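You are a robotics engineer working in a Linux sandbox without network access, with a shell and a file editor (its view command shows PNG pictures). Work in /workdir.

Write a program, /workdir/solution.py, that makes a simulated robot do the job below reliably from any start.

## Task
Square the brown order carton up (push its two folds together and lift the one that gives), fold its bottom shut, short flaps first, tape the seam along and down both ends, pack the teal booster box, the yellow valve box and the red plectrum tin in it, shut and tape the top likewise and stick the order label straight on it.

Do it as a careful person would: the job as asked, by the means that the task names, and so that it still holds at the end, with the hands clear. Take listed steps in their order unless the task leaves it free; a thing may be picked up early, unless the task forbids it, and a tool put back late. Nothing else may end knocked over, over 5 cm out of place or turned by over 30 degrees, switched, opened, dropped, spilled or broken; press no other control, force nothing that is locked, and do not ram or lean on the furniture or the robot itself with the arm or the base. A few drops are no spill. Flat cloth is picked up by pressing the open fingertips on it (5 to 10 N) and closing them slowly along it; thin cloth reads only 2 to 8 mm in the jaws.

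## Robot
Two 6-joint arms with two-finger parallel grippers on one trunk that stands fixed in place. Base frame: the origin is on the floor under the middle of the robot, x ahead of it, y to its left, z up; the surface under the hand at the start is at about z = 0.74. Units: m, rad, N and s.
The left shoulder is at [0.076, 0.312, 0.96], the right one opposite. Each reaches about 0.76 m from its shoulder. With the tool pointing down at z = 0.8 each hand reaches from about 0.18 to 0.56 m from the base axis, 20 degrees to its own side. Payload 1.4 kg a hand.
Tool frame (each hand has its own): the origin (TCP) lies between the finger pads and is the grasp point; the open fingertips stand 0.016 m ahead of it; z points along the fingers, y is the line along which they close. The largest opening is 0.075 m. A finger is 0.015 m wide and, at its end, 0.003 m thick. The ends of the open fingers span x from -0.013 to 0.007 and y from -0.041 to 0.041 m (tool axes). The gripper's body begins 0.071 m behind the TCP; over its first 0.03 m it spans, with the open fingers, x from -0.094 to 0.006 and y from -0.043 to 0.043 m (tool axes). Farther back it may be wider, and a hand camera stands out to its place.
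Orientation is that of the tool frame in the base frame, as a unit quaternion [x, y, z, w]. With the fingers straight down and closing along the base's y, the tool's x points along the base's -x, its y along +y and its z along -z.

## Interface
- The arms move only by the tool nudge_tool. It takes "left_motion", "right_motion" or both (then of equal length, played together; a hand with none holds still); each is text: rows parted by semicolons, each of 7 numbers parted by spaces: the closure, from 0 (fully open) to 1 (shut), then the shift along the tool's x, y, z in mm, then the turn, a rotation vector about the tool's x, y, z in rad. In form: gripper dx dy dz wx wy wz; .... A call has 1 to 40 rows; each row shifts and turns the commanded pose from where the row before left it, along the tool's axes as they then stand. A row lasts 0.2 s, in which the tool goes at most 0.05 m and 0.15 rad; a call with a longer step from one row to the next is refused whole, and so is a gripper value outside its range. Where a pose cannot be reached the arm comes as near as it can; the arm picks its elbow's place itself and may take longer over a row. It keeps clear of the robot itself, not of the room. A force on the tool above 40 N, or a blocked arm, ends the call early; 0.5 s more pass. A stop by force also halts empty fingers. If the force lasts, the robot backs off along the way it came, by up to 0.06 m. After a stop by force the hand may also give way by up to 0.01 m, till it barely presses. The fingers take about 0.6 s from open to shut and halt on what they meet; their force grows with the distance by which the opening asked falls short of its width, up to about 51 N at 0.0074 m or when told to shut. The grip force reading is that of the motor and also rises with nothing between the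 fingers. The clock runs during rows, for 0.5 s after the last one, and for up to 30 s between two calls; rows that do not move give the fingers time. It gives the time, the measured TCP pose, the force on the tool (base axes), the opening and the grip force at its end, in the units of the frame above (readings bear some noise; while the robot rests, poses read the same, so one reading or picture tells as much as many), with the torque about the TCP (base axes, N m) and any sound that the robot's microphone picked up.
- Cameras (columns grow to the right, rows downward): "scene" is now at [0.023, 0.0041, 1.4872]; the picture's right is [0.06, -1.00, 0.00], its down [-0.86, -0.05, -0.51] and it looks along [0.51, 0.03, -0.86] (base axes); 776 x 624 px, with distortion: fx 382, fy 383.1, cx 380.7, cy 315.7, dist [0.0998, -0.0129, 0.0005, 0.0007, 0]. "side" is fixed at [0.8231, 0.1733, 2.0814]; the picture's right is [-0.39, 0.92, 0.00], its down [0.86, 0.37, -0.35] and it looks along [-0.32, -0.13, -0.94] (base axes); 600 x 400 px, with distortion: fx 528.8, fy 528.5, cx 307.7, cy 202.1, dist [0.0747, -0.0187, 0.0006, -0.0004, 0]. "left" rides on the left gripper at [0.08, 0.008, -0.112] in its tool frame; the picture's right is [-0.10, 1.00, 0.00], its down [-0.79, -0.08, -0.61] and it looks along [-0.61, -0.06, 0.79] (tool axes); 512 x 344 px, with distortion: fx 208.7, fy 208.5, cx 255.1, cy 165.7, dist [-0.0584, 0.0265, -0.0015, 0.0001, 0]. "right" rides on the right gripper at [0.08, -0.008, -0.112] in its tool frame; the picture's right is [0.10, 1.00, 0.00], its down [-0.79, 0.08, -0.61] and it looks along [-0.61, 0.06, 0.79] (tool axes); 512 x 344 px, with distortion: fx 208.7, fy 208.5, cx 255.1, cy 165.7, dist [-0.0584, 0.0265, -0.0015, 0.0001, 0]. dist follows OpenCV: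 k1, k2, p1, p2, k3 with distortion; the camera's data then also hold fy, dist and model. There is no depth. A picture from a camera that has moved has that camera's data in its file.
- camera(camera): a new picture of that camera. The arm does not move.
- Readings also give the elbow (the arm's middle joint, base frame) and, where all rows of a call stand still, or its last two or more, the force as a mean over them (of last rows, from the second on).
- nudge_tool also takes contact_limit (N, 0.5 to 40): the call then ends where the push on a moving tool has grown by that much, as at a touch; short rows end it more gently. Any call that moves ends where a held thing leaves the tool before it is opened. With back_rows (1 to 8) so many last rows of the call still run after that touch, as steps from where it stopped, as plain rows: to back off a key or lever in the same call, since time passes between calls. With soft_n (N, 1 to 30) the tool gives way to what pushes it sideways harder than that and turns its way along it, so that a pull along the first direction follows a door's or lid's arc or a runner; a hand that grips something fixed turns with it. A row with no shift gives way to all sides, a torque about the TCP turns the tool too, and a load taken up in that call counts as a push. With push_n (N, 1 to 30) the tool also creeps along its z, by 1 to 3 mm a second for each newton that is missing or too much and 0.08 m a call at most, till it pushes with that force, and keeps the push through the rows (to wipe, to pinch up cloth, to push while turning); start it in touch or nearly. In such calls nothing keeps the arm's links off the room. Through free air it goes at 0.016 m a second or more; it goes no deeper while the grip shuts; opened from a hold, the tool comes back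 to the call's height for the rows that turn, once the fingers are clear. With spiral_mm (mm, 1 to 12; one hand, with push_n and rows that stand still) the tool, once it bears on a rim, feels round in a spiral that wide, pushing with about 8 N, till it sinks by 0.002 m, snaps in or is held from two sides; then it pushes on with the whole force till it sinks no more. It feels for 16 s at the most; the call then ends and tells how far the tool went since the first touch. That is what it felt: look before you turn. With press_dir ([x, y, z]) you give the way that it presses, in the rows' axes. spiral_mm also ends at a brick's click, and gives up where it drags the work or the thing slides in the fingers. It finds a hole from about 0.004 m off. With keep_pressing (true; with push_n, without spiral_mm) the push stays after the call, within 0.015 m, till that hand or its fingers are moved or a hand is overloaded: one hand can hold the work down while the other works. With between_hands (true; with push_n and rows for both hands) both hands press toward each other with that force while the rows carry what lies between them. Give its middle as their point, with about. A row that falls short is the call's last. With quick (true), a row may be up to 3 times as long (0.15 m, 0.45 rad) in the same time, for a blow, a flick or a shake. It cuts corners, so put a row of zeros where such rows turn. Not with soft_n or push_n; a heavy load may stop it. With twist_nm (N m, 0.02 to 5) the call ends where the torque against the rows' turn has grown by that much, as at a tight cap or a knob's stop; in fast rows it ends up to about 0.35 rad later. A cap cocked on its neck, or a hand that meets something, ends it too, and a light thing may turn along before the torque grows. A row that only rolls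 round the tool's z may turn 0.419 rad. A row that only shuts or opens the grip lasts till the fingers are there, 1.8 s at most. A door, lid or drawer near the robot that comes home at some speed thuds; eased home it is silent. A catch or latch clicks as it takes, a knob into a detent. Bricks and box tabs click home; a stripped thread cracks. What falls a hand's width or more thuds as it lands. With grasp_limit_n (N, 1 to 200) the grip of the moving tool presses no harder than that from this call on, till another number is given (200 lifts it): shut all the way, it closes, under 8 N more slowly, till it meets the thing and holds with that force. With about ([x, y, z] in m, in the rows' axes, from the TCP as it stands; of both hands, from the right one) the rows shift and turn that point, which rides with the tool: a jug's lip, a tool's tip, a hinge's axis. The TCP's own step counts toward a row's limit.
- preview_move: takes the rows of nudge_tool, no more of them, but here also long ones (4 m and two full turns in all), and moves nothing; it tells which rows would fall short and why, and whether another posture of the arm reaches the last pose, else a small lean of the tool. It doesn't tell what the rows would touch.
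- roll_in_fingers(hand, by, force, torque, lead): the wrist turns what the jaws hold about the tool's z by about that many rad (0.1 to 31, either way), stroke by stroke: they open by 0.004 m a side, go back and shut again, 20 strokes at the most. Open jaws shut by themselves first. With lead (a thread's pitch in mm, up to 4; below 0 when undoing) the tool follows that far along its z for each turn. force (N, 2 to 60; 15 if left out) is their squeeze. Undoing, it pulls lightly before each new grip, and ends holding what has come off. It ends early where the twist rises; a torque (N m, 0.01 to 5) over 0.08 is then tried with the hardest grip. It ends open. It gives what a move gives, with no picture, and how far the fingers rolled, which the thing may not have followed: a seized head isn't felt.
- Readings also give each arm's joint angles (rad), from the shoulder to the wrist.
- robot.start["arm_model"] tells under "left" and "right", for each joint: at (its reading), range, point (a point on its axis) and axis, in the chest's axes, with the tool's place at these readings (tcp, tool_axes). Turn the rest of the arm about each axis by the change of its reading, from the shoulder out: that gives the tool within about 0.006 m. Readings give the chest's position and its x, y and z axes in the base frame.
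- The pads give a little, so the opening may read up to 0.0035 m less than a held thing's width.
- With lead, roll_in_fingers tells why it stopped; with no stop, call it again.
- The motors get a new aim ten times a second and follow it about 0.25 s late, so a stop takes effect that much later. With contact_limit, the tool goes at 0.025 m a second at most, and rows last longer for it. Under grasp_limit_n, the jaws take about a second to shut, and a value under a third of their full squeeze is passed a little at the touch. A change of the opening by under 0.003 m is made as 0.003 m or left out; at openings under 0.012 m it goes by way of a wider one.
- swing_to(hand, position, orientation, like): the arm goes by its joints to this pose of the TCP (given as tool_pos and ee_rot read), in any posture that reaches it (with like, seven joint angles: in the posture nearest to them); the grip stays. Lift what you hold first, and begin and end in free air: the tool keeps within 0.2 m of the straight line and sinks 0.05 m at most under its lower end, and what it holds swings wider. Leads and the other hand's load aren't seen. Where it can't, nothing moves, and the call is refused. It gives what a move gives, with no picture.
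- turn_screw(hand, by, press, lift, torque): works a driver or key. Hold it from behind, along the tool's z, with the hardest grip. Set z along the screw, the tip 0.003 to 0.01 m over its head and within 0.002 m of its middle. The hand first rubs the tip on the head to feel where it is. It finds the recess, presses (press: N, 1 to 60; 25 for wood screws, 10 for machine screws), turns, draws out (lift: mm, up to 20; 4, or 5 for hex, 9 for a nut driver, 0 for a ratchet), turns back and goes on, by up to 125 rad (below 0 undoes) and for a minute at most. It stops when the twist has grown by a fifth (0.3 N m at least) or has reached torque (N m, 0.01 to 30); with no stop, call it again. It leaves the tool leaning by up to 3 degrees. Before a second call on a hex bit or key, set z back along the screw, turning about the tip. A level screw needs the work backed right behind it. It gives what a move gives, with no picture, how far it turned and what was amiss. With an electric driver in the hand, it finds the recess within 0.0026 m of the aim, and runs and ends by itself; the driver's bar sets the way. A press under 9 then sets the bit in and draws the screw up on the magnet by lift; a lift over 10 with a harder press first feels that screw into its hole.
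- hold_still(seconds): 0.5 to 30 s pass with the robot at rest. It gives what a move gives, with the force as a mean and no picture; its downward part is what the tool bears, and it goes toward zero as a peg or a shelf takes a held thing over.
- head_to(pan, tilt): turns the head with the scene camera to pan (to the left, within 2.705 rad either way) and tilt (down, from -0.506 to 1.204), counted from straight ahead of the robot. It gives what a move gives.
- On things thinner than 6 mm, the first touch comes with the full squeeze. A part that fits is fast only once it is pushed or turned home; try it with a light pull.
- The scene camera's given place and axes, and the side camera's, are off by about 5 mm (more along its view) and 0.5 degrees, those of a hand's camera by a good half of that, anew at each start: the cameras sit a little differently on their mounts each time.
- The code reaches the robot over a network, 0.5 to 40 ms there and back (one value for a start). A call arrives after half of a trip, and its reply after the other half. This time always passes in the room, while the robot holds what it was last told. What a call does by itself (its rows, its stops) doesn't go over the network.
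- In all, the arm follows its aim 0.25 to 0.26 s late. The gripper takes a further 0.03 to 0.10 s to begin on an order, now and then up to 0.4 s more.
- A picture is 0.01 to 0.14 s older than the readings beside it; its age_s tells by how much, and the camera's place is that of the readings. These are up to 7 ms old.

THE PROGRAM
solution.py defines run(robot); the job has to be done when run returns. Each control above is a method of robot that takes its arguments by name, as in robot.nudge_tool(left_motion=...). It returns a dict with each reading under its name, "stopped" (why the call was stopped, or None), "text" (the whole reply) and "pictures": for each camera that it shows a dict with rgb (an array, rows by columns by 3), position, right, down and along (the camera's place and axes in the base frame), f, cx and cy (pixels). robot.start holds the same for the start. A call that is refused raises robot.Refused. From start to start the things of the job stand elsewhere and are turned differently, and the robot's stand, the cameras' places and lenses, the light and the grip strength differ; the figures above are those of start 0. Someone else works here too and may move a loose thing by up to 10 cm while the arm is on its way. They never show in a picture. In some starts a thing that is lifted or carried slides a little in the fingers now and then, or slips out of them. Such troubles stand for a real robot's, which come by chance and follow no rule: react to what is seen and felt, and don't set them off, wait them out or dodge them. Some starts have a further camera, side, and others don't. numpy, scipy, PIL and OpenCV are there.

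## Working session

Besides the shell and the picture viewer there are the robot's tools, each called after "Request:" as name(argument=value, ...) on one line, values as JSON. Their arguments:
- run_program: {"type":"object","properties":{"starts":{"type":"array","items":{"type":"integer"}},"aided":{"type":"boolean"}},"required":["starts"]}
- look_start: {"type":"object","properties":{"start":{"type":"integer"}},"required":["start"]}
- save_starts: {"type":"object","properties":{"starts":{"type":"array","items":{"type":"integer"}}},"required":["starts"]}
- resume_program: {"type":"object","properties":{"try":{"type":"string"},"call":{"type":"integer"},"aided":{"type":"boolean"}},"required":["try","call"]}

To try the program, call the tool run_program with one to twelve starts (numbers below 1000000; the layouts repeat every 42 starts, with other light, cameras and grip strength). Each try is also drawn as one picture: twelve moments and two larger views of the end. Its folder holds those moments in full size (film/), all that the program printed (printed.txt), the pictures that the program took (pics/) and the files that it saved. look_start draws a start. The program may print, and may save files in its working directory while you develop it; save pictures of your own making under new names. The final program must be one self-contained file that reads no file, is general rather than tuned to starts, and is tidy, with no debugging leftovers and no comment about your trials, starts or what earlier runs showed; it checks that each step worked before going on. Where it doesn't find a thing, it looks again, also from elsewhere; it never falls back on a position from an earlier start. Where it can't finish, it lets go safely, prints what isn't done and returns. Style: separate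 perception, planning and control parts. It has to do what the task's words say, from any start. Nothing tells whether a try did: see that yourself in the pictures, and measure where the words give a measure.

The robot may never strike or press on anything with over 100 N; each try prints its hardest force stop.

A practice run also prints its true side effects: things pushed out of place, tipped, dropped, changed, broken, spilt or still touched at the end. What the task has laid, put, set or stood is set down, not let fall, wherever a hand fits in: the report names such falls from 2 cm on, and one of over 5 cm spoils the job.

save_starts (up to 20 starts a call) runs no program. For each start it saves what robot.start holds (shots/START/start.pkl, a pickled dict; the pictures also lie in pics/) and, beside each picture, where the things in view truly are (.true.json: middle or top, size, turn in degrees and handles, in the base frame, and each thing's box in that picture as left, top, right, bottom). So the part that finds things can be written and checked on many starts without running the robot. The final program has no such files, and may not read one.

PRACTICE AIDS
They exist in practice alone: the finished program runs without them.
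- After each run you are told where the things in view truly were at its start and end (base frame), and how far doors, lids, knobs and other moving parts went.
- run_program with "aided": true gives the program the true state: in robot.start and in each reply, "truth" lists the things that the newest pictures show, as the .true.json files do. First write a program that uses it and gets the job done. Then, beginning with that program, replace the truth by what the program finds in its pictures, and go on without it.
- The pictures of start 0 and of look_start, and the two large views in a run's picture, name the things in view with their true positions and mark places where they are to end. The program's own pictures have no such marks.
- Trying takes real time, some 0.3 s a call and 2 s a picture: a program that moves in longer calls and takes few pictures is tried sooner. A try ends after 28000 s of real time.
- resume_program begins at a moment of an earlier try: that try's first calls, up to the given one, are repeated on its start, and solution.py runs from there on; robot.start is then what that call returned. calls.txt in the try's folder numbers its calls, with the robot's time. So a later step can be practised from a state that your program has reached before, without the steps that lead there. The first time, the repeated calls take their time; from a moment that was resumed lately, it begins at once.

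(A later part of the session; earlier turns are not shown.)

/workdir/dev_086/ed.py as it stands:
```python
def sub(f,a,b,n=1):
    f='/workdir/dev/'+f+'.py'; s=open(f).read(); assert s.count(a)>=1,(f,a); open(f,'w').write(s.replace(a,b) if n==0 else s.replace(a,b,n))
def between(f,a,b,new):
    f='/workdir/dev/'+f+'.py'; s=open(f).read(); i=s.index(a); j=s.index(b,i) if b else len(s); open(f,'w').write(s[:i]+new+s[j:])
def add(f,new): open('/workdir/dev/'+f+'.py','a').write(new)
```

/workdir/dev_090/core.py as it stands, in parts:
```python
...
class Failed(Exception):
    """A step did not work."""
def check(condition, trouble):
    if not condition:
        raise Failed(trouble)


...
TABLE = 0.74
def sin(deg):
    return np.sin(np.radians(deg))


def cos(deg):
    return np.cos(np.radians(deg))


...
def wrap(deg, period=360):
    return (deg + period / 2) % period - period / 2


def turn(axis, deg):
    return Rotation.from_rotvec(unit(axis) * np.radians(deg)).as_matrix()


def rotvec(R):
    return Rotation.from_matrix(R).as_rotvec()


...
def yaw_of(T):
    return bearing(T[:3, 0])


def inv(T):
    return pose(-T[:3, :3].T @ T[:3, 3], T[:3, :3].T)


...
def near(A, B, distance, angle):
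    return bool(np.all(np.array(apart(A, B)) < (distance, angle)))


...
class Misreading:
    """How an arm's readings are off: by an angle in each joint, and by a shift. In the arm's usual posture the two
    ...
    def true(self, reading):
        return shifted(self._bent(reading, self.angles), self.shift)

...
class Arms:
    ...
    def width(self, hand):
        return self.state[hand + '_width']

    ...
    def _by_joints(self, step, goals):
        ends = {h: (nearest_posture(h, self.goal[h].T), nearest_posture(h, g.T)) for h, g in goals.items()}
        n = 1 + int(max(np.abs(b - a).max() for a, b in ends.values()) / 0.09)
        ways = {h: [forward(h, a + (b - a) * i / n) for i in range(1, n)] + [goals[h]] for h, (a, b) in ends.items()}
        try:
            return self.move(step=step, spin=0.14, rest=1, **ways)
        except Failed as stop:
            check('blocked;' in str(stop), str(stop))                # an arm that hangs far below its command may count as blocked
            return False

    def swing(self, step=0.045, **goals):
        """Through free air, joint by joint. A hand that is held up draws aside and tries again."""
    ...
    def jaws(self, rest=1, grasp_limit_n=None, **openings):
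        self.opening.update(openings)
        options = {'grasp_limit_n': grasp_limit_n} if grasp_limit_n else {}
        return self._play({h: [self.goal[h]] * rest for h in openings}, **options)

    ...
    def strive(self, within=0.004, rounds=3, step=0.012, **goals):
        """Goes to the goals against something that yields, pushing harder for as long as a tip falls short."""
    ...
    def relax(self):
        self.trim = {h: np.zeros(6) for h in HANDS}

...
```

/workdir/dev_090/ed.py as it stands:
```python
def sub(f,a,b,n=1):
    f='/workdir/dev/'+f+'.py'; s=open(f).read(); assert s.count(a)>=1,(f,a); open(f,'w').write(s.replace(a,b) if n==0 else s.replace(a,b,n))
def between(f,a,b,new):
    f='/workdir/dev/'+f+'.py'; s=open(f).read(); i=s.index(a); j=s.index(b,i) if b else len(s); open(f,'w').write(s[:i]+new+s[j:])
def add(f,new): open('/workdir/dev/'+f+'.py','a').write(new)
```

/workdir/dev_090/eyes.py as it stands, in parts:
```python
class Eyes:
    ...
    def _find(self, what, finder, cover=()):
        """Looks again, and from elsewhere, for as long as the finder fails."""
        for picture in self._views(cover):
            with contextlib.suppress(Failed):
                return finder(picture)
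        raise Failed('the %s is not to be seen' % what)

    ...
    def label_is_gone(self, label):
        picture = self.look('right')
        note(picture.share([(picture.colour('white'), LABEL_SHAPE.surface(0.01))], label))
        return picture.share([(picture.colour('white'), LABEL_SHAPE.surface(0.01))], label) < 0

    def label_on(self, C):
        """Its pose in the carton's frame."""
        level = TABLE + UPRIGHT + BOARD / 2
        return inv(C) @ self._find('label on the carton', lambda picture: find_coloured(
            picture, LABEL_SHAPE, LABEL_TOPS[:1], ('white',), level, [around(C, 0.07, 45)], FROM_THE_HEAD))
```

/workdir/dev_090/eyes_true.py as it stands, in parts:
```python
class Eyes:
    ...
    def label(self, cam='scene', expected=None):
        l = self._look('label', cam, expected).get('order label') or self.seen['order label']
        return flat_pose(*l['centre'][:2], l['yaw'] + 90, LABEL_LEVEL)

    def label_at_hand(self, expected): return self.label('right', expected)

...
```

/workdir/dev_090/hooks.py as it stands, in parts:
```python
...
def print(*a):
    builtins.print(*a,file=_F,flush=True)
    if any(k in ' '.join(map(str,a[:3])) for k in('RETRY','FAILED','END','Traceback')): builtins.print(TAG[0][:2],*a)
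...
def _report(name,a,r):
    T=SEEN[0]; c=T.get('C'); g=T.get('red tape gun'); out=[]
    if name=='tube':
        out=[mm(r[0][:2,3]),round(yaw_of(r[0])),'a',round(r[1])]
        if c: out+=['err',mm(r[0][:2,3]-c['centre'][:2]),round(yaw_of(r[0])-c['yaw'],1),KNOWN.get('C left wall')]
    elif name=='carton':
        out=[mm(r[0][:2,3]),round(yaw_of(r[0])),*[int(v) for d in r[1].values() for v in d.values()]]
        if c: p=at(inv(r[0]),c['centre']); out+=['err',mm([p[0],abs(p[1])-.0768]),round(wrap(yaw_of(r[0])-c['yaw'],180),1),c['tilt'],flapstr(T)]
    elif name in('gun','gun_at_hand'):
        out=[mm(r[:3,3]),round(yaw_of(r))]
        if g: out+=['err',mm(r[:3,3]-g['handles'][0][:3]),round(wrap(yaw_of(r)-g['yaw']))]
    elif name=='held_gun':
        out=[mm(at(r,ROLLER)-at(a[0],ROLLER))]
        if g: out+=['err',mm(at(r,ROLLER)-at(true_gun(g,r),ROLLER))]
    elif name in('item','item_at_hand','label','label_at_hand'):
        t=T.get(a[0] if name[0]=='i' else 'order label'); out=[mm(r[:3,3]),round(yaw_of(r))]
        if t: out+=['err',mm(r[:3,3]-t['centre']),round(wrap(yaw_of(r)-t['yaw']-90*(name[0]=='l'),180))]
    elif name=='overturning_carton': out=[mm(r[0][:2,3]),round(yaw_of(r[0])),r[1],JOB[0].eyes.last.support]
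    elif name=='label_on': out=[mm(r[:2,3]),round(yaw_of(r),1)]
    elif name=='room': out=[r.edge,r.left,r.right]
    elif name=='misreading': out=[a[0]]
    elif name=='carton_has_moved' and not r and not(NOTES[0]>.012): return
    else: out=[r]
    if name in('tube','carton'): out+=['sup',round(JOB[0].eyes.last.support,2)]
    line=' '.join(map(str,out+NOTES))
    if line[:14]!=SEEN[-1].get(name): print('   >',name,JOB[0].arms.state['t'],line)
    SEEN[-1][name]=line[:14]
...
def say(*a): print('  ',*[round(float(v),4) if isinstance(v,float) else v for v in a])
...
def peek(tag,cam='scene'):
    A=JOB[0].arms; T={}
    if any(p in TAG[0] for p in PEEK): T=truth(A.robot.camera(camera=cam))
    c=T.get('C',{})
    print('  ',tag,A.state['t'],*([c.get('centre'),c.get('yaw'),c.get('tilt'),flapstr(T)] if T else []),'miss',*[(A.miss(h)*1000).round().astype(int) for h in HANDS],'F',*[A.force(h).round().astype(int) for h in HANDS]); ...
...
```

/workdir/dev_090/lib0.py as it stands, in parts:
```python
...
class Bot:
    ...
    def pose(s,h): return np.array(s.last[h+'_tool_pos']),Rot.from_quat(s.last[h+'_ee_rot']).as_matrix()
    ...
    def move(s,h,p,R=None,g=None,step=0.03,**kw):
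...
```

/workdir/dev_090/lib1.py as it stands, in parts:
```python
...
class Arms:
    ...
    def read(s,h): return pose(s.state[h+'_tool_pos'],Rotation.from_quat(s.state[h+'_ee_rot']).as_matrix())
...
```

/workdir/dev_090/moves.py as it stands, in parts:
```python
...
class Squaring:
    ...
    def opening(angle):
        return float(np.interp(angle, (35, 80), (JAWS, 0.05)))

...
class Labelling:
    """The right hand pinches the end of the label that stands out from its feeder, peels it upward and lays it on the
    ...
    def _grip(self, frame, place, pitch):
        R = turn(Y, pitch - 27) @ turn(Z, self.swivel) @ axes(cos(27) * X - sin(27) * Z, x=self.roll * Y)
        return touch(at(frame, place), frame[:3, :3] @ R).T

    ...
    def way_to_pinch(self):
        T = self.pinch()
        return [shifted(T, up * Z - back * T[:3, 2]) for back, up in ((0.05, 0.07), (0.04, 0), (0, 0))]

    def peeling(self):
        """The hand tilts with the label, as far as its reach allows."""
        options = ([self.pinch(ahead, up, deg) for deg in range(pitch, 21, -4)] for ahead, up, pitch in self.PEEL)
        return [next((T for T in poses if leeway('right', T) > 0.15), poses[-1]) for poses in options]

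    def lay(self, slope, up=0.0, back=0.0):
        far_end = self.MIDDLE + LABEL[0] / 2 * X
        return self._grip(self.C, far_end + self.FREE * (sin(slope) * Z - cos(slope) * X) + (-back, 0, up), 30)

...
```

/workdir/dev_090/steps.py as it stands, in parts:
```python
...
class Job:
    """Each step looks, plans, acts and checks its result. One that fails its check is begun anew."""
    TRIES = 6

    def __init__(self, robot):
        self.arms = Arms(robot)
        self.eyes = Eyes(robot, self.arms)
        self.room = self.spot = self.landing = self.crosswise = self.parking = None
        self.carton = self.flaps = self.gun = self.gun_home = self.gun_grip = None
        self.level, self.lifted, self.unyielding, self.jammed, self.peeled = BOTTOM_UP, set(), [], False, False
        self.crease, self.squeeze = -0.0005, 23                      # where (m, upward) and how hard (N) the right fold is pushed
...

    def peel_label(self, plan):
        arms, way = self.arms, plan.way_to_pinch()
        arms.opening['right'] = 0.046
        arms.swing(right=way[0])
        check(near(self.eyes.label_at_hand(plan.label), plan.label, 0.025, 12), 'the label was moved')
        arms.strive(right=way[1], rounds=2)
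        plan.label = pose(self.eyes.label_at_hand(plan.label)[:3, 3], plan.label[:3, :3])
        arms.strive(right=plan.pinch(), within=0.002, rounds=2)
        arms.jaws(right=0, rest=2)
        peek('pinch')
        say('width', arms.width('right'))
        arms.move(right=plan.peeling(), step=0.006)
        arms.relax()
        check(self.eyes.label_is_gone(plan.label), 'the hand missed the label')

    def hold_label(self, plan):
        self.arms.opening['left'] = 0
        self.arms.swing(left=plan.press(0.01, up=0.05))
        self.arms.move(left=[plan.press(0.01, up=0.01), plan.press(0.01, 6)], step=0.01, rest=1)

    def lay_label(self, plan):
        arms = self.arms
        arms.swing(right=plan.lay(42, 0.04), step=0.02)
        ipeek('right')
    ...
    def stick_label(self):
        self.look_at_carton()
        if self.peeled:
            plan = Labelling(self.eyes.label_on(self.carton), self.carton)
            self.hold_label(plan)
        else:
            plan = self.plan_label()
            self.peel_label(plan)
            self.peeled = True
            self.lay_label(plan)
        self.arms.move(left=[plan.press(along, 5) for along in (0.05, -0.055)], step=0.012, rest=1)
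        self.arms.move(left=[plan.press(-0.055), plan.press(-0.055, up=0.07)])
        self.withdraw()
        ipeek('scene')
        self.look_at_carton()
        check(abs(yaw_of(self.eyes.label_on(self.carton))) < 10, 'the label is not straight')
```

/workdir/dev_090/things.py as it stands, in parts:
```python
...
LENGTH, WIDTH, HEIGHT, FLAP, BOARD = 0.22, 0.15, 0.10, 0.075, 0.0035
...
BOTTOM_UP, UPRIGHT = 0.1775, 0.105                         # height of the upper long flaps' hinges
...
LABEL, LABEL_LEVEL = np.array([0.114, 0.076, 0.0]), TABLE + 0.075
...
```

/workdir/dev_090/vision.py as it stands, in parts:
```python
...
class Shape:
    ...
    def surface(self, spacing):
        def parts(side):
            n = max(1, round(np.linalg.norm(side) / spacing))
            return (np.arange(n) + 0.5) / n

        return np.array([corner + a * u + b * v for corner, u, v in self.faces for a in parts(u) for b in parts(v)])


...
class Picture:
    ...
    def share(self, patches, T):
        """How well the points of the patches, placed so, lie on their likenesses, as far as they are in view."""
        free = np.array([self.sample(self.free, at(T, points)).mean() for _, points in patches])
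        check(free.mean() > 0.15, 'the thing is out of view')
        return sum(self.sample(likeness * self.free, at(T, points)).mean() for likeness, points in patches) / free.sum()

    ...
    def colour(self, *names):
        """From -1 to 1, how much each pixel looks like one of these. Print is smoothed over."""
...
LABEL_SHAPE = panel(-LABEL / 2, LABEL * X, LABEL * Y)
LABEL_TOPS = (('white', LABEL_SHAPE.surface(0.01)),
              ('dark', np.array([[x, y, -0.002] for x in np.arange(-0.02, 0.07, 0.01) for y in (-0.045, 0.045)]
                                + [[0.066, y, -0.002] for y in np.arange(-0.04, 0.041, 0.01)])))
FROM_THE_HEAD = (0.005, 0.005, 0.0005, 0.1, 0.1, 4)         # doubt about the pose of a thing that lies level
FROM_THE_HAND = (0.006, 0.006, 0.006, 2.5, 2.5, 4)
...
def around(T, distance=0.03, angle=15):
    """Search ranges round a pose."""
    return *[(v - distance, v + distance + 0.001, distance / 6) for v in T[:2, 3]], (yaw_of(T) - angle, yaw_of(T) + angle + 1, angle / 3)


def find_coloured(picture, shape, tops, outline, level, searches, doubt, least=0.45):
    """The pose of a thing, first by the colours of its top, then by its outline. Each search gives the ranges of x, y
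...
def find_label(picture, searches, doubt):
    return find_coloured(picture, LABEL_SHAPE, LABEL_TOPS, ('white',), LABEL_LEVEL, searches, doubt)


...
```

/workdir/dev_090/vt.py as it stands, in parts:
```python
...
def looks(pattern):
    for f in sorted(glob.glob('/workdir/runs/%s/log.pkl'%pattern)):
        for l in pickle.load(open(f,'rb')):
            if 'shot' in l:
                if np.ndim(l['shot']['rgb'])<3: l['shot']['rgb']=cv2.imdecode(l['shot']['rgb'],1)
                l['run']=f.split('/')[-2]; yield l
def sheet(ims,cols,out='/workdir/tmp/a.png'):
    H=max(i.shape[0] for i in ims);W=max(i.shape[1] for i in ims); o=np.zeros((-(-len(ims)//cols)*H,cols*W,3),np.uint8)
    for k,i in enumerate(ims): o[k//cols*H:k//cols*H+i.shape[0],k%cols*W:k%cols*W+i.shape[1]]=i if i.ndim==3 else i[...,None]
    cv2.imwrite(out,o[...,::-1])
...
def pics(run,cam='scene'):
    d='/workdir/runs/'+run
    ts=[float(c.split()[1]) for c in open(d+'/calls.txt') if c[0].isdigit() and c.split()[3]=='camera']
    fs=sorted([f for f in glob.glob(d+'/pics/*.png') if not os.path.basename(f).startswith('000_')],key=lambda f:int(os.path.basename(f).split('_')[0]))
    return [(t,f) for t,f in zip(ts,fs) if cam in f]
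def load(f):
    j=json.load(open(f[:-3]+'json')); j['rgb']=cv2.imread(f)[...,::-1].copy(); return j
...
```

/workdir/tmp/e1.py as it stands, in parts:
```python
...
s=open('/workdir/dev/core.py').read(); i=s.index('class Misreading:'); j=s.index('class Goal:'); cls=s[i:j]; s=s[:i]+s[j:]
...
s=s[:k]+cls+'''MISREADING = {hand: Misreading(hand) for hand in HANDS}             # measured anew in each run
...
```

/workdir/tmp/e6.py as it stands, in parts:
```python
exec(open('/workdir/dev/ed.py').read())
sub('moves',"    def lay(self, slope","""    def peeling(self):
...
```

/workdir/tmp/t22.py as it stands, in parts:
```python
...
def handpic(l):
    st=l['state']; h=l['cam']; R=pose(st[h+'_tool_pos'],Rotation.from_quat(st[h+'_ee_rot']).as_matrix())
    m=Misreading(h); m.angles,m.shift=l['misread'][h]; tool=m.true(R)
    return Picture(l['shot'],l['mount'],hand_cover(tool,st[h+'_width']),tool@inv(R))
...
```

```bash
cd /workdir; cat dev/hooks.py; for r in runs/086_start* runs/090_start*; do echo $(basename $r) $(sed -n '/^14:/,$p' $r/detail.txt | grep -E 'order label|label_on|plan ' | sed -E 's/order label//; s/\[0\.[89].*//' | uniq | tr '\n' '|' | cut -c1-330); done
```

```text
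import pickle, time, traceback
np.set_printoptions(precision=3, suppress=True, linewidth=200)
import builtins
_F=open('detail.txt','w')
def print(*a):
    builtins.print(*a,file=_F,flush=True)
    if any(k in ' '.join(map(str,a[:3])) for k in('RETRY','FAILED','END','Traceback')): builtins.print(TAG[0][:2],*a)
LOG=[]; TAG=['']; JOB=[None]
def _logged(f):
    def g(s,*a,**k):
        if f.__name__=='_play':
            for h,p in a[0].items():
                m=min(p,key=lambda g:leeway(h,g.T)); q,v=solve(h,m.T)[0],leeway(h,m.T)
                if v<0: print('  ! reach',h,round(v,3),q,'t',s.state['t'])
        try: return f(s,*a,**k)
        finally:
            extra=s.state['stopped'] or s.state['text'].split('t: ')[0]
            if extra: print('  !',s.state['t'],extra[:200])
            LOG.append(dict(t=s.state['t'],step=TAG[0],goal={h:(g.T,g.wrench) for h,g in s.goal.items()},aim=dict(s.aim),state={k:v for k,v in s.state.items() if k not in('pictures','truth')}))
    return g
Arms._play=_logged(Arms._play); Arms.wait=_logged(Arms.wait)
_sw=Arms._swing_by_robot
def _sw2(s,h,T): print('  ! swing_to',h,s.state['t'],apart(s.pose(h),T)); _sw(s,h,T)
Arms._swing_by_robot=_sw2
def truth(rep):
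    T={t['name'].replace('brown order carton','C'):t for t in rep.get('truth',[])}
    KNOWN.update({k:v['now'] for k,v in T.items() if 'now' in v})
    return T
KNOWN={}; NOTES=[]; SEEN=[{}]; WHAT=[('',())]
def note(*a): NOTES.extend(round(float(v),3) if np.ndim(v)==0 else v for v in a)
def _shot(s,cam):
    r=s.robot.camera(camera=cam); SEEN[0]=truth(r)
    LOG.append(dict(t=s.arms.state['t'],tag=TAG[0],what=WHAT[0][0],args=WHAT[0][1],cam=cam,mount=s.mounts[cam],misread={h:(m.angles,m.shift) for h,m in MISREADING.items()},truth=SEEN[0],known=dict(KNOWN),shot=dict(r['pictures'][cam],rgb=cv2.imencode('.png',np.asarray(r['pictures'][cam]['rgb'],np.uint8))[1]),state={k:v for k,v in s.arms.state.items() if k not in('pictures','text','truth')}))
    return r['pictures'][cam]
Eyes._shot=_shot
def mm(v): return (np.array(v)*1000).round().astype(int)
def _report(name,a,r):
    T=SEEN[0]; c=T.get('C'); g=T.get('red tape gun'); out=[]
    if name=='tube':
        out=[mm(r[0][:2,3]),round(yaw_of(r[0])),'a',round(r[1])]
        if c: out+=['err',mm(r[0][:2,3]-c['centre'][:2]),round(yaw_of(r[0])-c['yaw'],1),KNOWN.get('C left wall')]
    elif name=='carton':
        out=[mm(r[0][:2,3]),round(yaw_of(r[0])),*[int(v) for d in r[1].values() for v in d.values()]]
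        if c: p=at(inv(r[0]),c['centre']); out+=['err',mm([p[0],abs(p[1])-.0768]),round(wrap(yaw_of(r[0])-c['yaw'],180),1),c['tilt'],flapstr(T)]
    elif name in('gun','gun_at_hand'):
        out=[mm(r[:3,3]),round(yaw_of(r))]
        if g: out+=['err',mm(r[:3,3]-g['handles'][0][:3]),round(wrap(yaw_of(r)-g['yaw']))]
    elif name=='held_gun':
        out=[mm(at(r,ROLLER)-at(a[0],ROLLER))]
        if g: out+=['err',mm(at(r,ROLLER)-at(true_gun(g,r),ROLLER))]
    elif name in('item','item_at_hand','label','label_at_hand'):
        t=T.get(a[0] if name[0]=='i' else 'order label'); out=[mm(r[:3,3]),round(yaw_of(r))]
        if t: out+=['err',mm(r[:3,3]-t['centre']),round(wrap(yaw_of(r)-t['yaw']-90*(name[0]=='l'),180))]
    elif name=='overturning_carton': out=[mm(r[0][:2,3]),round(yaw_of(r[0])),r[1],JOB[0].eyes.last.support]
    elif name=='label_on': out=[mm(r[:2,3]),round(yaw_of(r),1)]
    elif name=='room': out=[r.edge,r.left,r.right]
    elif name=='misreading': out=[a[0]]
    elif name=='carton_has_moved' and not r and not(NOTES[0]>.012): return
    else: out=[r]
    if name in('tube','carton'): out+=['sup',round(JOB[0].eyes.last.support,2)]
    line=' '.join(map(str,out+NOTES))
    if line[:14]!=SEEN[-1].get(name): print('   >',name,JOB[0].arms.state['t'],line)
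    SEEN[-1][name]=line[:14]
SEEN.append({})
def _watched(name):
    f=getattr(Eyes,name)
    def g(s,*a):
        WHAT[0]=(name,tuple(x for x in a if isinstance(x,(str,int,float,np.ndarray)))); NOTES.clear()
        try: r=f(s,*a)
        except Failed as e: print('   >',name,'FAILED',e,NOTES); raise
        try: _report(name,a,r)
        except Exception as e: print('   report error',name,repr(e))
        return r
    setattr(Eyes,name,g)
for _n in [n for n in vars(Eyes) if n[0]!='_' and n not in('look','TILT','sight')]: _watched(_n)
def say(*a): print('  ',*[round(float(v),4) if isinstance(v,float) else v for v in a])
def flapstr(T): return ' '.join('%s%s=%.0f'%(k.split()[1][0],k.split()[2][0],v['now']) for k,v in sorted(T.items()) if k.startswith('C ') and 'now' in v and abs(v['now'])>2.5 and k not in('C back wall','C right wall'))
def peek(tag,cam='scene'):
    A=JOB[0].arms; T={}
    if any(p in TAG[0] for p in PEEK): T=truth(A.robot.camera(camera=cam))
    c=T.get('C',{})
    print('  ',tag,A.state['t'],*([c.get('centre'),c.get('yaw'),c.get('tilt'),flapstr(T)] if T else []),'miss',*[(A.miss(h)*1000).round().astype(int) for h in HANDS],'F',*[A.force(h).round().astype(int) for h in HANDS]); return T
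def true_gun(g,G):
    h=np.array(g['handles'][0][:3]); d=np.array(g['centre'])-h
    z=G[:3,2]-unit(d)*(G[:3,2]@unit(d)); R=axes(z,x=d)@turn(Z,-np.degrees(np.arctan2(.017,.094)))
    return pose(h,R)
class Previewing:
    def __init__(s,r): s.r=r
    def __getattr__(s,k): return getattr(s.r,k)
    def preview_move(s,**k):
        r=s.r.preview_move(**k); t=r['text']
        if 'short' in t: print('  PV',JOB[0].arms.state['t'],re.sub(r'row (\d+)(, \d+)*',r'row \1',t)[:130].replace('\n',' | '))
        return r
def gpeek(tag,lane):
    A=JOB[0].arms; F=np.array([lane.travel,lane.across,Z]); G=A.pose('right')@inv(lane.grip); T={}
    if any(p in TAG[0] for p in PEEK): T=truth(A.robot.camera(camera='scene'))
    g=T.get('red tape gun'); c=T.get('C',{}); lam=lambda G:round(np.degrees(np.arctan2(-G[:3,0]@lane.travel,-G[2,0]))); more=[]
    if g:
        Gt=true_gun(g,G); more=['true',(F@(at(Gt,ROLLER)-lane.top)*1000).round().astype(int),lam(Gt)]
    if c: more+=[(F@(np.array(c['centre'])-lane.top)*1000).round().astype(int)[:2],c['yaw']]
    print('  ',tag,A.state['t'],(F@(at(G,ROLLER)-lane.top-lane.ahead*lane.travel-lane.higher*Z)*1000).round().astype(int),lam(G),'F',(F@A.force('right',at(inv(lane.grip),ROLLER))).round(1),'L',(F@A.force('left')).round().astype(int),*more,*re.findall('heard: (.*)',A.state['text']))
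def fpeek(tag,plan):
    A=JOB[0].arms; T={}; I=inv(shifted(plan.C,plan.level*Z))
    if any(p in TAG[0] for p in PEEK):
        T=truth(A.robot.camera(camera='scene'))
    c=T.get('C',{})
    print('  ',tag,A.state['t'],*([(at(I,c['centre'])*1000).round(),c.get('yaw'),c.get('tilt'),flapstr(T)] if T else []),*[x for h in HANDS for x in (h[0].upper(),(at(I,A.tip(h))*1000).round().astype(int),(I[:3,:3]@A.miss(h)*1000).round().astype(int),(I[:3,:3]@A.force(h)).round().astype(int))])
def flpeek(tag,plan):
    A=JOB[0].arms; T={}; I=inv(plan.C)
    if any(p in TAG[0] for p in PEEK): T=truth(A.robot.camera(camera='scene'))
    c=T.get('C'); o=[]
    if c:
        p=at(I,c['centre'])-at(I,A.tip('right')); o=['ang',round(np.degrees(np.arctan2(-p[0],p[2]))%360),'r',round(1000*np.hypot(p[0],p[2])),c['yaw'],c['tilt']]
    print('  ',mm(tag[:2]),A.state['t'],*o,*[x for h in HANDS for x in (h[0].upper(),mm(I[:3,:3]@A.miss(h)),(I[:3,:3]@A.force(h)).round().astype(int))])
def ipeek(cam='left'):
    J=JOB[0]; T=truth(J.arms.robot.camera(camera=cam))
    for k,t in T.items():
        if k.endswith(('box','tin','order label')):
            p=at(inv(J.carton),t['centre'])
            if abs(p[1])<.12: print('     ',k,(p*1000).round(),round(wrap(t['yaw']-yaw_of(J.carton),180)),t['tilt'],t['foot_top_z'])
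def freeze(o):
    if isinstance(o,Goal): return ('#Goal',o.T,o.wrench)
    if isinstance(o,dict): return {k:freeze(v) for k,v in o.items()}
    if isinstance(o,Misreading): return ('#Mis',o.__dict__)
    if isinstance(o,Room): return ('#Room',o.edge,o.clutter.astype(np.float16),o.left,o.right)
    return o
def thaw(o):
    if isinstance(o,dict): return {k:thaw(v) for k,v in o.items()}
    if isinstance(o,tuple) and len(o) and isinstance(o[0],str) and o[0]=='#Goal': return Goal(o[1],o[2][:3],ZERO,o[2][3:])
    if isinstance(o,tuple) and len(o) and isinstance(o[0],str) and o[0]=='#Room': return Room(o[1],o[2].astype(float),o[3],o[4] if len(o)>4 else None)
    if isinstance(o,tuple) and len(o) and isinstance(o[0],str) and o[0]=='#Mis': m=Misreading('left'); m.__dict__.update(o[1]); return m
    return o
SKIP=('robot','state','arms','eyes','last')
def snapshot(job): return pickle.dumps([freeze({k:v for k,v in o.__dict__.items() if k not in SKIP}) for o in (job,job.arms,job.eyes)]+[freeze(MISREADING)])
def run(robot):
    job=Job(Previewing(robot)); JOB[0]=job; first=0
    if RESUME:
        _,first,snap=min(RESUME,key=lambda r:abs(r[0]-robot.start['t']))
        for o,d in zip((job,job.arms,job.eyes),pickle.loads(snap)): o.__dict__.update(thaw(d))
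        MISREADING.update(job.arms.__dict__.get('misreading') or thaw(pickle.loads(snap)[3]))
        if job.landing is None: job.landing=job.crosswise
    if RESUME and job.room.right is None: job.room.right=round((job.gun_home[1,3]-.207+.007)/.05)*.05-.007
    if REPLAN:
        job.spot=plan_work_spot(job.room.plus(at(job.gun_home,GUN_OUTLINE))); job.parking=plan_parking(job.room,job.gun_home,job.spot); print('spot',job.spot[:2,3],yaw_of(job.spot),'parking',job.parking[:2,3],yaw_of(job.parking))
    t0=time.time()
    try:
        for i,(name,step) in list(enumerate(job.steps()))[first:LAST+1]:
            if 'experiment' in globals() and i==LAST: TAG[0]='exp'; experiment(job); return
            TAG[0]='%d:%s'%(i,name); print(TAG[0],job.arms.state['t'],'real %.0f'%(time.time()-t0))
            LOG.append(dict(t=job.arms.state['t'],index=i,snap=snapshot(job)))
            job.attempt(step)
        LOG.append(dict(t=job.arms.state['t'],index=i+1,snap=snapshot(job)))
        print('END',job.arms.state['t'],'real %.0f'%(time.time()-t0))
    except Failed as e: print('FAILED',TAG[0],e)
    except Exception: print(traceback.format_exc()[-900:])
    finally: pickle.dump(LOG,open('log.pkl','wb'))
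086_start0 plan [0.42 0.04] -10.0 -1 0 0.0151| plan [0.423 0.037] -13.6195 -1 0 0.0113| [ 15. -28. 189.] -89 43 | [ -1. -31. 105.] -89 0 | > label_on 1145.7 [ -3 -31] -0.1 1.0|
086_start10 plan [ 0.432 -0.102] -26.2013 -1 0 0.2725| [ 15. -26. 179.] -89 43 | [ 3. -30. 106.] -90 0 | > label_on 1384.8 [ 2 -28] -0.4 1.0|
086_start14 plan [ 0.42 -0.04] 10.0 1 0 0.0893| plan [ 0.42 -0.04] 10.0 1 0 0.0852| plan [ 0.42 -0.04] 10.0 1 0 0.0887| plan [ 0.42 -0.04] 10.0 1 0 0.0871| plan [ 0.42 -0.04] 10.0 1 0 0.0884| plan [ 0.42 -0.04] 10.0 1 0 0.0859| plan [ 0.42 -0.04] 10.0 1 0 0.0844| plan [ 0.42 -0.04] 10.0 1 0 0.0874| plan [ 0.42 -0.04] 10.0
086_start15 plan [ 0.36 -0.02] 0.0 -1 0 0.2328| plan [ 0.36 -0.02] 0.0 -1 0 0.2079| plan [ 0.36 -0.02] 0.0 -1 0 0.2344| [ 11. -27. 183.] 90 44 | [ -3. -29. 105.] 89 0 | > label_on 1140.9 [ 0 -29] -1.3 1.0|
086_start16 plan [ 0.431 -0.025] -28.476 -1 12 0.64| [ 15. -26. 177.] -86 43 | [ 1. -22. 105.] -87 0 | > label_on 1137.3 [ 0 -23] 3.7 1.0|
086_start18 plan [0.38 0.02] -20.0 -1 0 0.1041| plan [0.382 0.014] -24.545 -1 0 0.698| [ 16. -23. 177.] -89 43 | [ 4. -21. 105.] -89 0 | > label_on 1112.4 [ 1 -21] 0.5 1.0|
086_start19 plan [0.44 0.04] -10.0 -1 0 0.014| plan [0.446 0.038] -12.895 -1 0 0.017| [ 14. -27. 188.] -89 43 | [ -0. -30. 105.] -89 0 | > label_on 1154.2 [ -1 -29] 0.5 1.0|
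086_start21 plan [0.4 0.14] 0.0 -1 12 0.64| plan [0.404 0.14 ] -2.7596 -1 12 0.64| [ 8. -30. 170.] -86 43 | [ -4. -26. 105.] -87 0 | > label_on 1151.7 [ -2 -26] 2.8 1.0|
086_start22 plan [ 0.423 -0.029] -29.0867 -1 12 0.64| [ 21. -38. 185.] -90 43 | [ 4. -35. 106.] 87 0 | > label_on 1150.7 [ 3 -36] -2.9 1.0|
086_start23 plan [0.44 0. ] -10.0 -1 0 0.0304| plan [0.44 0. ] -10.0 -1 0 0.0319| plan [0.44 0. ] -10.0 -1 0 0.0279| [ 21. -30. 177.] 90 43 | [ 21. -30. 178.] 90 43 | [ 8. -30. 106.] 90 0 | > label_on 1208.7 [ 2 -35] -3.2 0.999|
086_start24
086_start41
090_start25 plan [0.44 0.02] -10.0 -1 0 0.016| plan [0.443 0.011] -11.8755 -1 0 0.3936| [ 14. -29. 184.] -89 43 | [ 15. -30. 184.] -89 43 | [ 2. -33. 106.] 90 0 | > label_on 1156.0 [ 2 -33] -0.4 1.0|
090_start26 plan [0.42 0.003] -27.0665 -1 12 0.64| [ 13. -26. 189.] -86 43 | [ -1. -24. 106.] -87 0 | > label_on 1123.4 [ -2 -24] 3.0 1.0|
090_start27 plan [ 0.42 -0.02] -20.0 -1 0 0.0113| plan [ 0.423 -0.02 ] -21.9979 -1 0 0.0995| [ 14. -37. 173.] -89 43 | [ 3. -31. 105.] -89 0 | > label_on 1176.0 [ 0 -32] -0.0 1.0|
090_start29 plan [ 0.424 -0.025] -29.635 -1 12 0.64| [ 19. -27. 178.] -84 44 | [ 5. -23. 105.] -84 0 | > label_on 1152.7 [ 5 -23] 4.9 1.0|
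090_start30 plan [0.42 0. ] -10.0 -1 0 0.0176| plan [ 0.427 -0. ] -16.2863 -1 0 0.1993| [ 16. -27. 173.] -90 44 | [ 5. -29. 106.] -90 0 | > label_on 1235.0 [ 4 -28] -0.2 1.0|
090_start32 plan [0.4 0.02] -10.0 -1 0 0.0242| plan [0.406 0.019] -9.1973 -1 0 0.0714| [ 20. -31. 175.] 85 44 | [ 6. -31. 105.] 84 0 | > label_on 1242.7 [ 7 -32] -5.4 1.0|
090_start33 plan [ 0.38 -0.04] -20.0 -1 0 0.0162| plan [ 0.393 -0.039] -22.5311 -1 0 0.0854| [ 40. -34. 144.] 86 8 | [ 49. -29. 91.] -86 16 | > label_on FAILED the label on the carton is not to be seen [0.189, 0.148, 0.16, 0.263]| > label_on FAILED the label on the carton is not to be seen [0.176, 0.159, 0.193, 0.263]|
090_start34 plan [0.42 0.02] 0.0 -1 0 0.0289| plan [0.425 0.018] -9.1724 -1 12 0.64| [ 16. -25. 181.] -86 43 | [ -2. -24. 105.] -88 0 | > label_on 1282.8 [ 1 -26] 2.8 1.0|
090_start35 plan [0.38 0. ] -20.0 -1 0 0.024| plan [ 0.394 -0.007] -24.3813 -1 12 0.64| [ 15. -28. 178.] -86 43 | [ 1. -25. 105.] -87 0 | > label_on 1145.3 [ -1 -26] 3.7 1.0|
090_start36 plan [0.42 0.02] -10.0 -1 0 0.0168| plan [0.425 0.007] -16.2383 -1 12 0.64| [ 19. -24. 181.] -85 42 | [ 5. -24. 105.] -86 0 | > label_on 1121.7 [ 5 -25] 3.9 1.0|
090_start37 plan [0.44 0.06] -10.0 -1 0 0.0191| plan [0.445 0.055] -8.5257 -1 0 0.0634| [ 14. -21. 182.] -88 43 | [ 14. -22. 182.] -88 43 | [ 1. -23. 105.] -89 0 | > label_on 1263.9 [ 0 -23] 0.3 1.0|
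090_start38 plan [0.38 0.02] -20.0 -1 0 0.0421| plan [0.388 0.012] -21.2867 -1 0 0.3133| [ 17. -27. 172.] -89 42 | [ 17. -28. 172.] -89 42 | [ 4. -27. 106.] -90 0 | > label_on 1170.1 [ 3 -27] 0.2 1.0|
```

```bash
cd /workdir; cat > tmp/t31.py <<'E'
exec(open('/workdir/dev/vt.py').read())
ims=[]
for run in ('090_start32','090_start29','086_start22','090_start30'):
    r=pics(run,'right')[-1]; s=[p for p in pics(run) if p[0]>=r[0]][0]
    a=load(r[1])['rgb']; b=load(s[1])['rgb'][170:342,270:526]
    ims+= [a,cv2.resize(b,None,fx=2,fy=2,interpolation=cv2.INTER_CUBIC)]
sheet([cv2.resize(i,None,fx=.7,fy=.7,interpolation=cv2.INTER_AREA) for i in ims],4)
E
python3 tmp/t31.py
```

```text
(no output)
```

View /workdir/tmp/a.png

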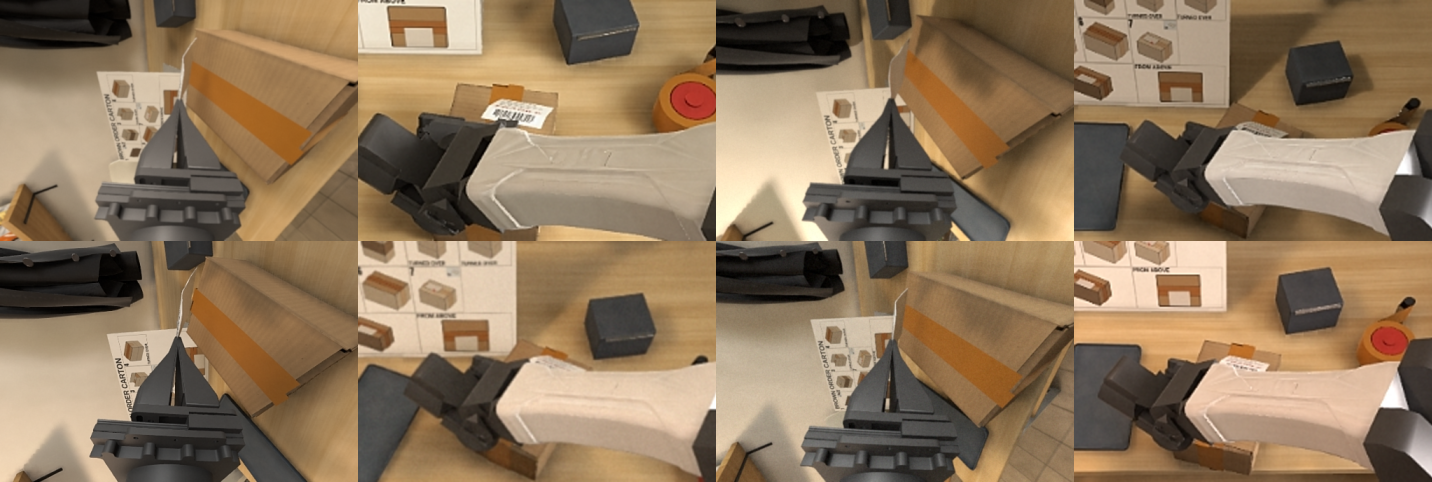

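```bash
cd /workdir; cat > tmp/t32.py <<'E'
exec(open('/workdir/tmp/t22.py').read().split("if __name__")[0])
for f in sorted(glob.glob('/workdir/runs/086_start*/log.pkl')+glob.glob('/workdir/runs/090_start*/log.pkl')):
    L=pickle.load(open(f,'rb')); run=f.split('/')[-2]
    la=[l for l in L if l.get('what')=='label_at_hand']; lo=[l for l in L if l.get('what')=='label_on']
    if not lo or not la or 'order label' not in lo[-1]['truth']: continue
    t=la[0]['truth']['order label']; e=la[0]['args'][0]
    m=Misreading('right'); m.angles,m.shift=la[0]['misread']['right']
    P=[l for l in L if 'goal' in l and l['t']>la[0]['t']]
    def err(l):
        st=l['state']; R=m.true(pose(st['right_tool_pos'],Rotation.from_quat(st['right_ee_rot']).as_matrix())); G=l['goal']['right'][0]
        v=np.degrees(rotvec(R[:3,:3]@G[:3,:3].T)); return v.round(1)
    shut=[i for i,l in enumerate(P) if l['state']['right_width']<.01]
    T=lo[-1]['truth']; fin=wrap(T['order label']['yaw']-T['C']['yaw']-90,180)
    cs=[l for l in L if l.get('what')=='carton' and l['t']<=la[0]['t']][-1]
    print(run,'head',round(wrap(yaw_of(e)-t['yaw']-90),1),'pinch',err(P[shut[0]]),'hover',err(P[shut[2]]),'laid',err(P[shut[3]]),'final',fin, np.degrees(m.angles).round(1))
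E
python3 tmp/t32.py
```

```text
086_start0 head 0.1 pinch [ 0.  -1.9 -0.3] hover [0.5 0.2 0. ] laid [ 0.6 -0.1 -0.3] final 1.0 [ 0.1 -0.6  0.8  3.9  0.2 -2.2]
086_start10 head -0.7 pinch [-0.  -1.6  0.1] hover [-0.4  0.6  0.6] laid [-0.3 -0.6  0.1] final 0.0 [ 0.1 -0.4  0.   2.7  1.  -2.9]
086_start15 head 0.2 pinch [-0.2 -1.9 -0.4] hover [-0.5  0.5 -0.1] laid [ 0.3  0.  -0.2] final -1.0 [-0.3 -0.2 -0.4  1.9 -0.2  4.8]
086_start16 head -0.4 pinch [ 0.4 -1.7 -0.4] hover [-0.2  0.7  0.1] laid [ 1.1 -1.1 -0.5] final 5.0 [ 0.3 -0.5  0.8  0.9  0.2 -1.1]
086_start18 head 0.3 pinch [-0.3 -1.9 -0.8] hover [-0.7  0.5  0.1] laid [ 0.5 -0.5 -0.3] final 1.0 [-0.4  0.1 -0.1  1.7  0.2  3. ]
086_start19 head 0.3 pinch [-0.3 -2.2 -0.2] hover [0.8 0.2 0.5] laid [ 0.8 -0.2  0. ] final 1.0 [-0.4 -0.2  0.3 -1.3 -1.4  0.7]
086_start21 head 0.3 pinch [ 1.1 -2.6 -1.1] hover [-0.8  0.8  0.4] laid [ 2.1 -0.7 -0.4] final 3.0 [ 0.2  0.   1.1 -2.5  1.2  3.2]
086_start22 head 0.2 pinch [ 0.8 -2.7 -0.3] hover [-0.1  0.2 -0.1] laid [-0.  -0.6 -0.4] final -3.0 [-0.3 -0.2  0.6 -0.8 -1.2 -2.5]
086_start23 head -0.3 pinch [-0.  -1.6  0.4] hover [-0.2  0.6  0.2] laid [ 0.3 -0.9 -0.1] final -3.0 [ 0.1  0.   0.3  1.7  1.6 -1. ]
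090_start25 head 0.6 pinch [-0.2 -2.3 -0.5] hover [0.1 0.2 0.7] laid [ 0.9 -0.4  0.1] final 0.0 [-0.2 -0.2 -0.   0.9 -1.1 -1.1]
090_start26 head -0.2 pinch [ 1.2 -2.  -0.6] hover [0.7 0.1 0.4] laid [ 0.9 -0.2 -0.3] final 4.0 [-0.4  0.1  0.2  0.8 -1.7 -1.4]
090_start27 head -0.4 pinch [ 0.1 -1.9 -0.8] hover [-1.3  1.1  0. ] laid [-0.2 -0.8 -0.2] final 1.0 [-0.5 -0.1  0.8 -2.3 -1.4 -1.5]
090_start29 head 0.5 pinch [ 0.8 -1.5 -0.9] hover [-0.5  0.9 -0. ] laid [ 0.6 -1.1 -0.8] final 6.0 [-0.4 -0.3  0.3 -1.2  1.2 -1.3]
090_start30 head -0.2 pinch [-0.  -2.1  0. ] hover [-0.3  1.   0.3] laid [-0.1 -0.9 -0.2] final 0.0 [-0.3  0.1 -0.3 -1.7 -0.6 -4.1]
090_start32 head 0.0 pinch [ 0.9 -1.9  0.5] hover [0.2 0.4 0.4] laid [ 1.1 -1.3 -0.2] final -6.0 [-0.1 -0.4 -0.   2.5  1.2  1.6]
090_start33 head 0.0 pinch [-1.1 -1.  -1.4] hover [ 5.9  3.3 -4.6] laid [ 2.9 -6.4 -6.3] final 5.0 [-2.2  0.1 -0.1  0.3 -2.7  3.5]
090_start34 head 0.0 pinch [ 1.  -1.7 -0.8] hover [-0.   0.5  0.1] laid [ 0.7 -0.2 -0.5] final 3.0 [ 0.  -0.1 -0.3 -1.3  1.   0.6]
090_start35 head -0.5 pinch [ 1.  -1.7 -0.8] hover [-0.5  0.3  0. ] laid [ 0.9 -1.2 -0.3] final 4.0 [ 1.1 -0.3  0.5  1.1  3.  -0.3]
090_start36 head 0.1 pinch [ 0.6 -2.3 -0.5] hover [0.2 0.2 0.6] laid [ 0.7 -0.9 -0.1] final 5.0 [ 0.5 -0.1  0.1 -2.   1.3  0.3]
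090_start37 head -0.4 pinch [-0.5 -2.  -0.7] hover [1.3 0.5 0.8] laid [1.6 0.  0.3] final 1.0 [ 0.8 -0.2  0.4 -0.5  1.1 -2.8]
090_start38 head -0.5 pinch [ 0.4 -1.9 -0.2] hover [-0.6  0.7  0.4] laid [ 0.3 -0.9  0.2] final 0.0 [-0.2  0.3  0.6  3.1 -0.6 -0.3]
```

```bash
cd /workdir; cat > tmp/e1.py <<'E'
exec(open('/workdir/dev/ed.py').read())
between('steps','    def peel_label(self, plan):','    def hold_label(self, plan):','''    def peel_label(self, plan):
        arms = self.arms
        arms.opening['right'] = 0.046
        arms.swing(right=plan.way_to_pinch()[0])
        seen = self.eyes.label_at_hand(plan.label)
        check(near(seen, plan.label, 0.025, 12), 'the label was moved')
        plan.label = pose(seen[:3, 3], plan.label[:3, :3])
        _, before, pinch = plan.way_to_pinch()
        arms.strive(right=before, rounds=2)
        check(not self.eyes.label_is_gone(plan.label), 'the label was moved')
        arms.strive(right=pinch, within=0.002, rounds=2)
        arms.jaws(right=0, rest=2)
        peek('pinch')
        say('width', arms.width('right'))
        if arms.width('right') > 0.0025:
            arms.jaws(right=0.046, rest=2)
            arms.move(right=before, step=0.012)
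            raise Failed('the hand has caught the feeder')
        arms.move(right=plan.peeling(), step=0.006)
        arms.relax()
        check(self.eyes.label_is_gone(plan.label), 'the hand missed the label')

''')
sub('steps','''        if self.peeled:
            plan = Labelling(self.eyes.label_on(self.carton), self.carton)
            self.hold_label(plan)
''','''        if self.peeled and self.eyes.label_on(self.carton) is not None:
            plan = Labelling(None, self.carton)
            self.hold_label(plan)
''')
sub('steps','''        check(abs(yaw_of(self.eyes.label_on(self.carton))) < 10, 'the label is not straight')''','''        label = self.eyes.label_on(self.carton)
        check(label is not None, 'the label is not on the carton')
        check(abs(yaw_of(label)) < 10, 'the label is not straight')''')
sub('eyes','''        """Its pose in the carton's frame."""
        level = TABLE + UPRIGHT + BOARD / 2
        return inv(C) @ self._find('label on the carton', lambda picture: find_coloured(
            picture, LABEL_SHAPE, LABEL_TOPS[:1], ('white',), level, [around(C, 0.07, 45)], FROM_THE_HEAD))''','''        """Its pose in the carton's frame, or None if it is not there."""
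        def finder(picture):
            level = TABLE + UPRIGHT + BOARD / 2
            return find_coloured(picture, LABEL_SHAPE, LABEL_TOPS[:1], ('white',), level, [around(C, 0.07, 45)], FROM_THE_HEAD)

        try:
            return inv(C) @ self._find('label', finder)
        except Failed:
            return None''')
sub('moves','''        far_end = self.MIDDLE + LABEL[0] / 2 * X
        return self._grip(self.C, far_end + self.FREE * (sin(slope) * Z - cos(slope) * X) + (-back, 0, up), 30)''','''        """Pinched askew, the label hangs askew, so the hand turns back by that much."""
        frame = self.C @ pose(self.MIDDLE, turn(Z, -0.3 * self.swivel))
        return self._grip(frame, LABEL[0] / 2 * X + self.FREE * (sin(slope) * Z - cos(slope) * X) + (-back, 0, up), 30)''')
sub('core','''        try:
            return self.move(step=step, spin=0.14, rest=1, **ways)
        except Failed as stop:
            check('blocked;' in str(stop), str(stop))                # an arm that hangs far below its command may count as blocked
            return False
''','''        return self.move(step=step, spin=0.14, rest=1, **ways)
''')
sub('steps','TRIES = 6','TRIES = 8')
E
python3 tmp/e1.py; cat > tmp/t33.py <<'E'
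exec(open('/workdir/tmp/t22.py').read().split("if __name__")[0])
for f in sorted(glob.glob('/workdir/runs/086_start*')+glob.glob('/workdir/runs/090_start*')):
  run=f.split('/')[-1]
  L=[l for l in looks(run) if l['what']=='label_at_hand']
  if len(L)<2: continue
  e=L[0]['args'][0]; s=find_label(handpic(L[0]),[around(e,.018,9),around(e,.12,45)],FROM_THE_HAND); s=find_label(handpic(L[0]),[around(s,.018,9)],FROM_THE_HAND)
  P=handpic(L[1]); print(run[-2:],round(float(P.share([(P.colour('white'), LABEL_SHAPE.surface(0.01))],pose(s[:3,3],e[:3,:3]))),2),end='; ')
E
python3 tmp/t33.py; cat dev/mk3.py dev/lint.py
```

```text
t0 1.0; 10 1.0; 14 1.0; 15 1.0; 16 1.0; 18 1.0; 19 1.0; 21 1.0; 22 1.0; 23 1.0; 25 1.0; 26 1.0; 27 1.0; 29 1.0; 30 1.0; 32 1.0; 33 0.97; 34 0.99; 35 1.0; 36 1.0; 37 1.0; 38 1.0; """mk3.py [true] [last=N] [peek=a,b] [from=RUN[_startS]:INDEX] : dev build of solution.py"""
import sys,pickle,glob
o=dict(a.split('=') if '=' in a else (a,1) for a in sys.argv[1:]); extra='RESUME=None\n'
R=[]
for item in o.get('from','').split(',') if 'from' in o else []:
    run,i=item.split(':'); d=glob.glob('/workdir/runs/%s'%run) or glob.glob('/workdir/runs/%s*'%run); assert len(d)==1,d; d=d[0]
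    l=[l for l in pickle.load(open(d+'/log.pkl','rb')) if l.get('index')==int(i)][0]
    calls=[c.split() for c in open(d+'/calls.txt') if c[0].isdigit()]
    c=min([c for c in calls if c[3]!='camera'],key=lambda c:abs(float(c[1])-l['t']))
    R.append((l['t'],int(i),l['snap'])); print('resume',d.split('/')[-1],'call',c[0],c[1],l['t'])
extra='RESUME=%r\n'%R
extra+='REPLAN=%s\n'%('replan' in o)
extra+='PREVIEW=%s\n'%('pv' in o)
extra+='LAST=%s; PEEK=%r\n'%(o.get('last',99),[p for p in o.get('peek','').split(',') if p])
parts=['core','things','vision']+(['eyes_true'] if 'true' in o else ['eyes'])+['plan','moves','steps','hooks']
if 'exp' in o: parts.append(o['exp'])
open('/workdir/solution.py','w').write(''.join(open('/workdir/dev/%s.py'%f).read() for f in parts)+extra)
import ast,builtins,symtable,sys,re
src=open('/workdir/solution.py').read(); top=symtable.symtable(src,'s','exec'); names={s.get_name() for s in top.get_symbols() if s.is_assigned() or s.is_imported() or s.is_namespace()}|set(dir(builtins))
used=set()
def walk(t):
    for s in t.get_symbols():
        if s.is_global() and s.is_referenced():
            used.add(s.get_name())
            if s.get_name() not in names: print('undefined',s.get_name(),'in',t.get_name())
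    for c in t.get_children(): walk(c)
walk(top)
tree=ast.parse(src); attrs={n.attr for n in ast.walk(tree) if isinstance(n,ast.Attribute) and isinstance(n.ctx,ast.Load)}
defined={n.name for n in ast.walk(tree) if isinstance(n,ast.FunctionDef)}|{n.attr for n in ast.walk(tree) if isinstance(n,ast.Attribute) and isinstance(n.ctx,ast.Store)}|{t.id for c in ast.walk(tree) if isinstance(c,ast.ClassDef) for a in c.body if isinstance(a,ast.Assign) for x in a.targets for t in ast.walk(x) if isinstance(t,ast.Name)}
own={n.attr for n in ast.walk(tree) if isinstance(n,ast.Attribute) and ast.unparse(n.value).split('.')[-1] in('self','arms','eyes','plan','lane','room','picture')}
print('unknown attrs',own-defined)
print('unused',[n for n in names-set(dir(builtins))-used if n!='run'],[n.name for c in ast.walk(tree) if isinstance(c,ast.ClassDef) for n in c.body if isinstance(n,ast.FunctionDef) and n.name not in attrs and n.name[:2]!='__'])
```

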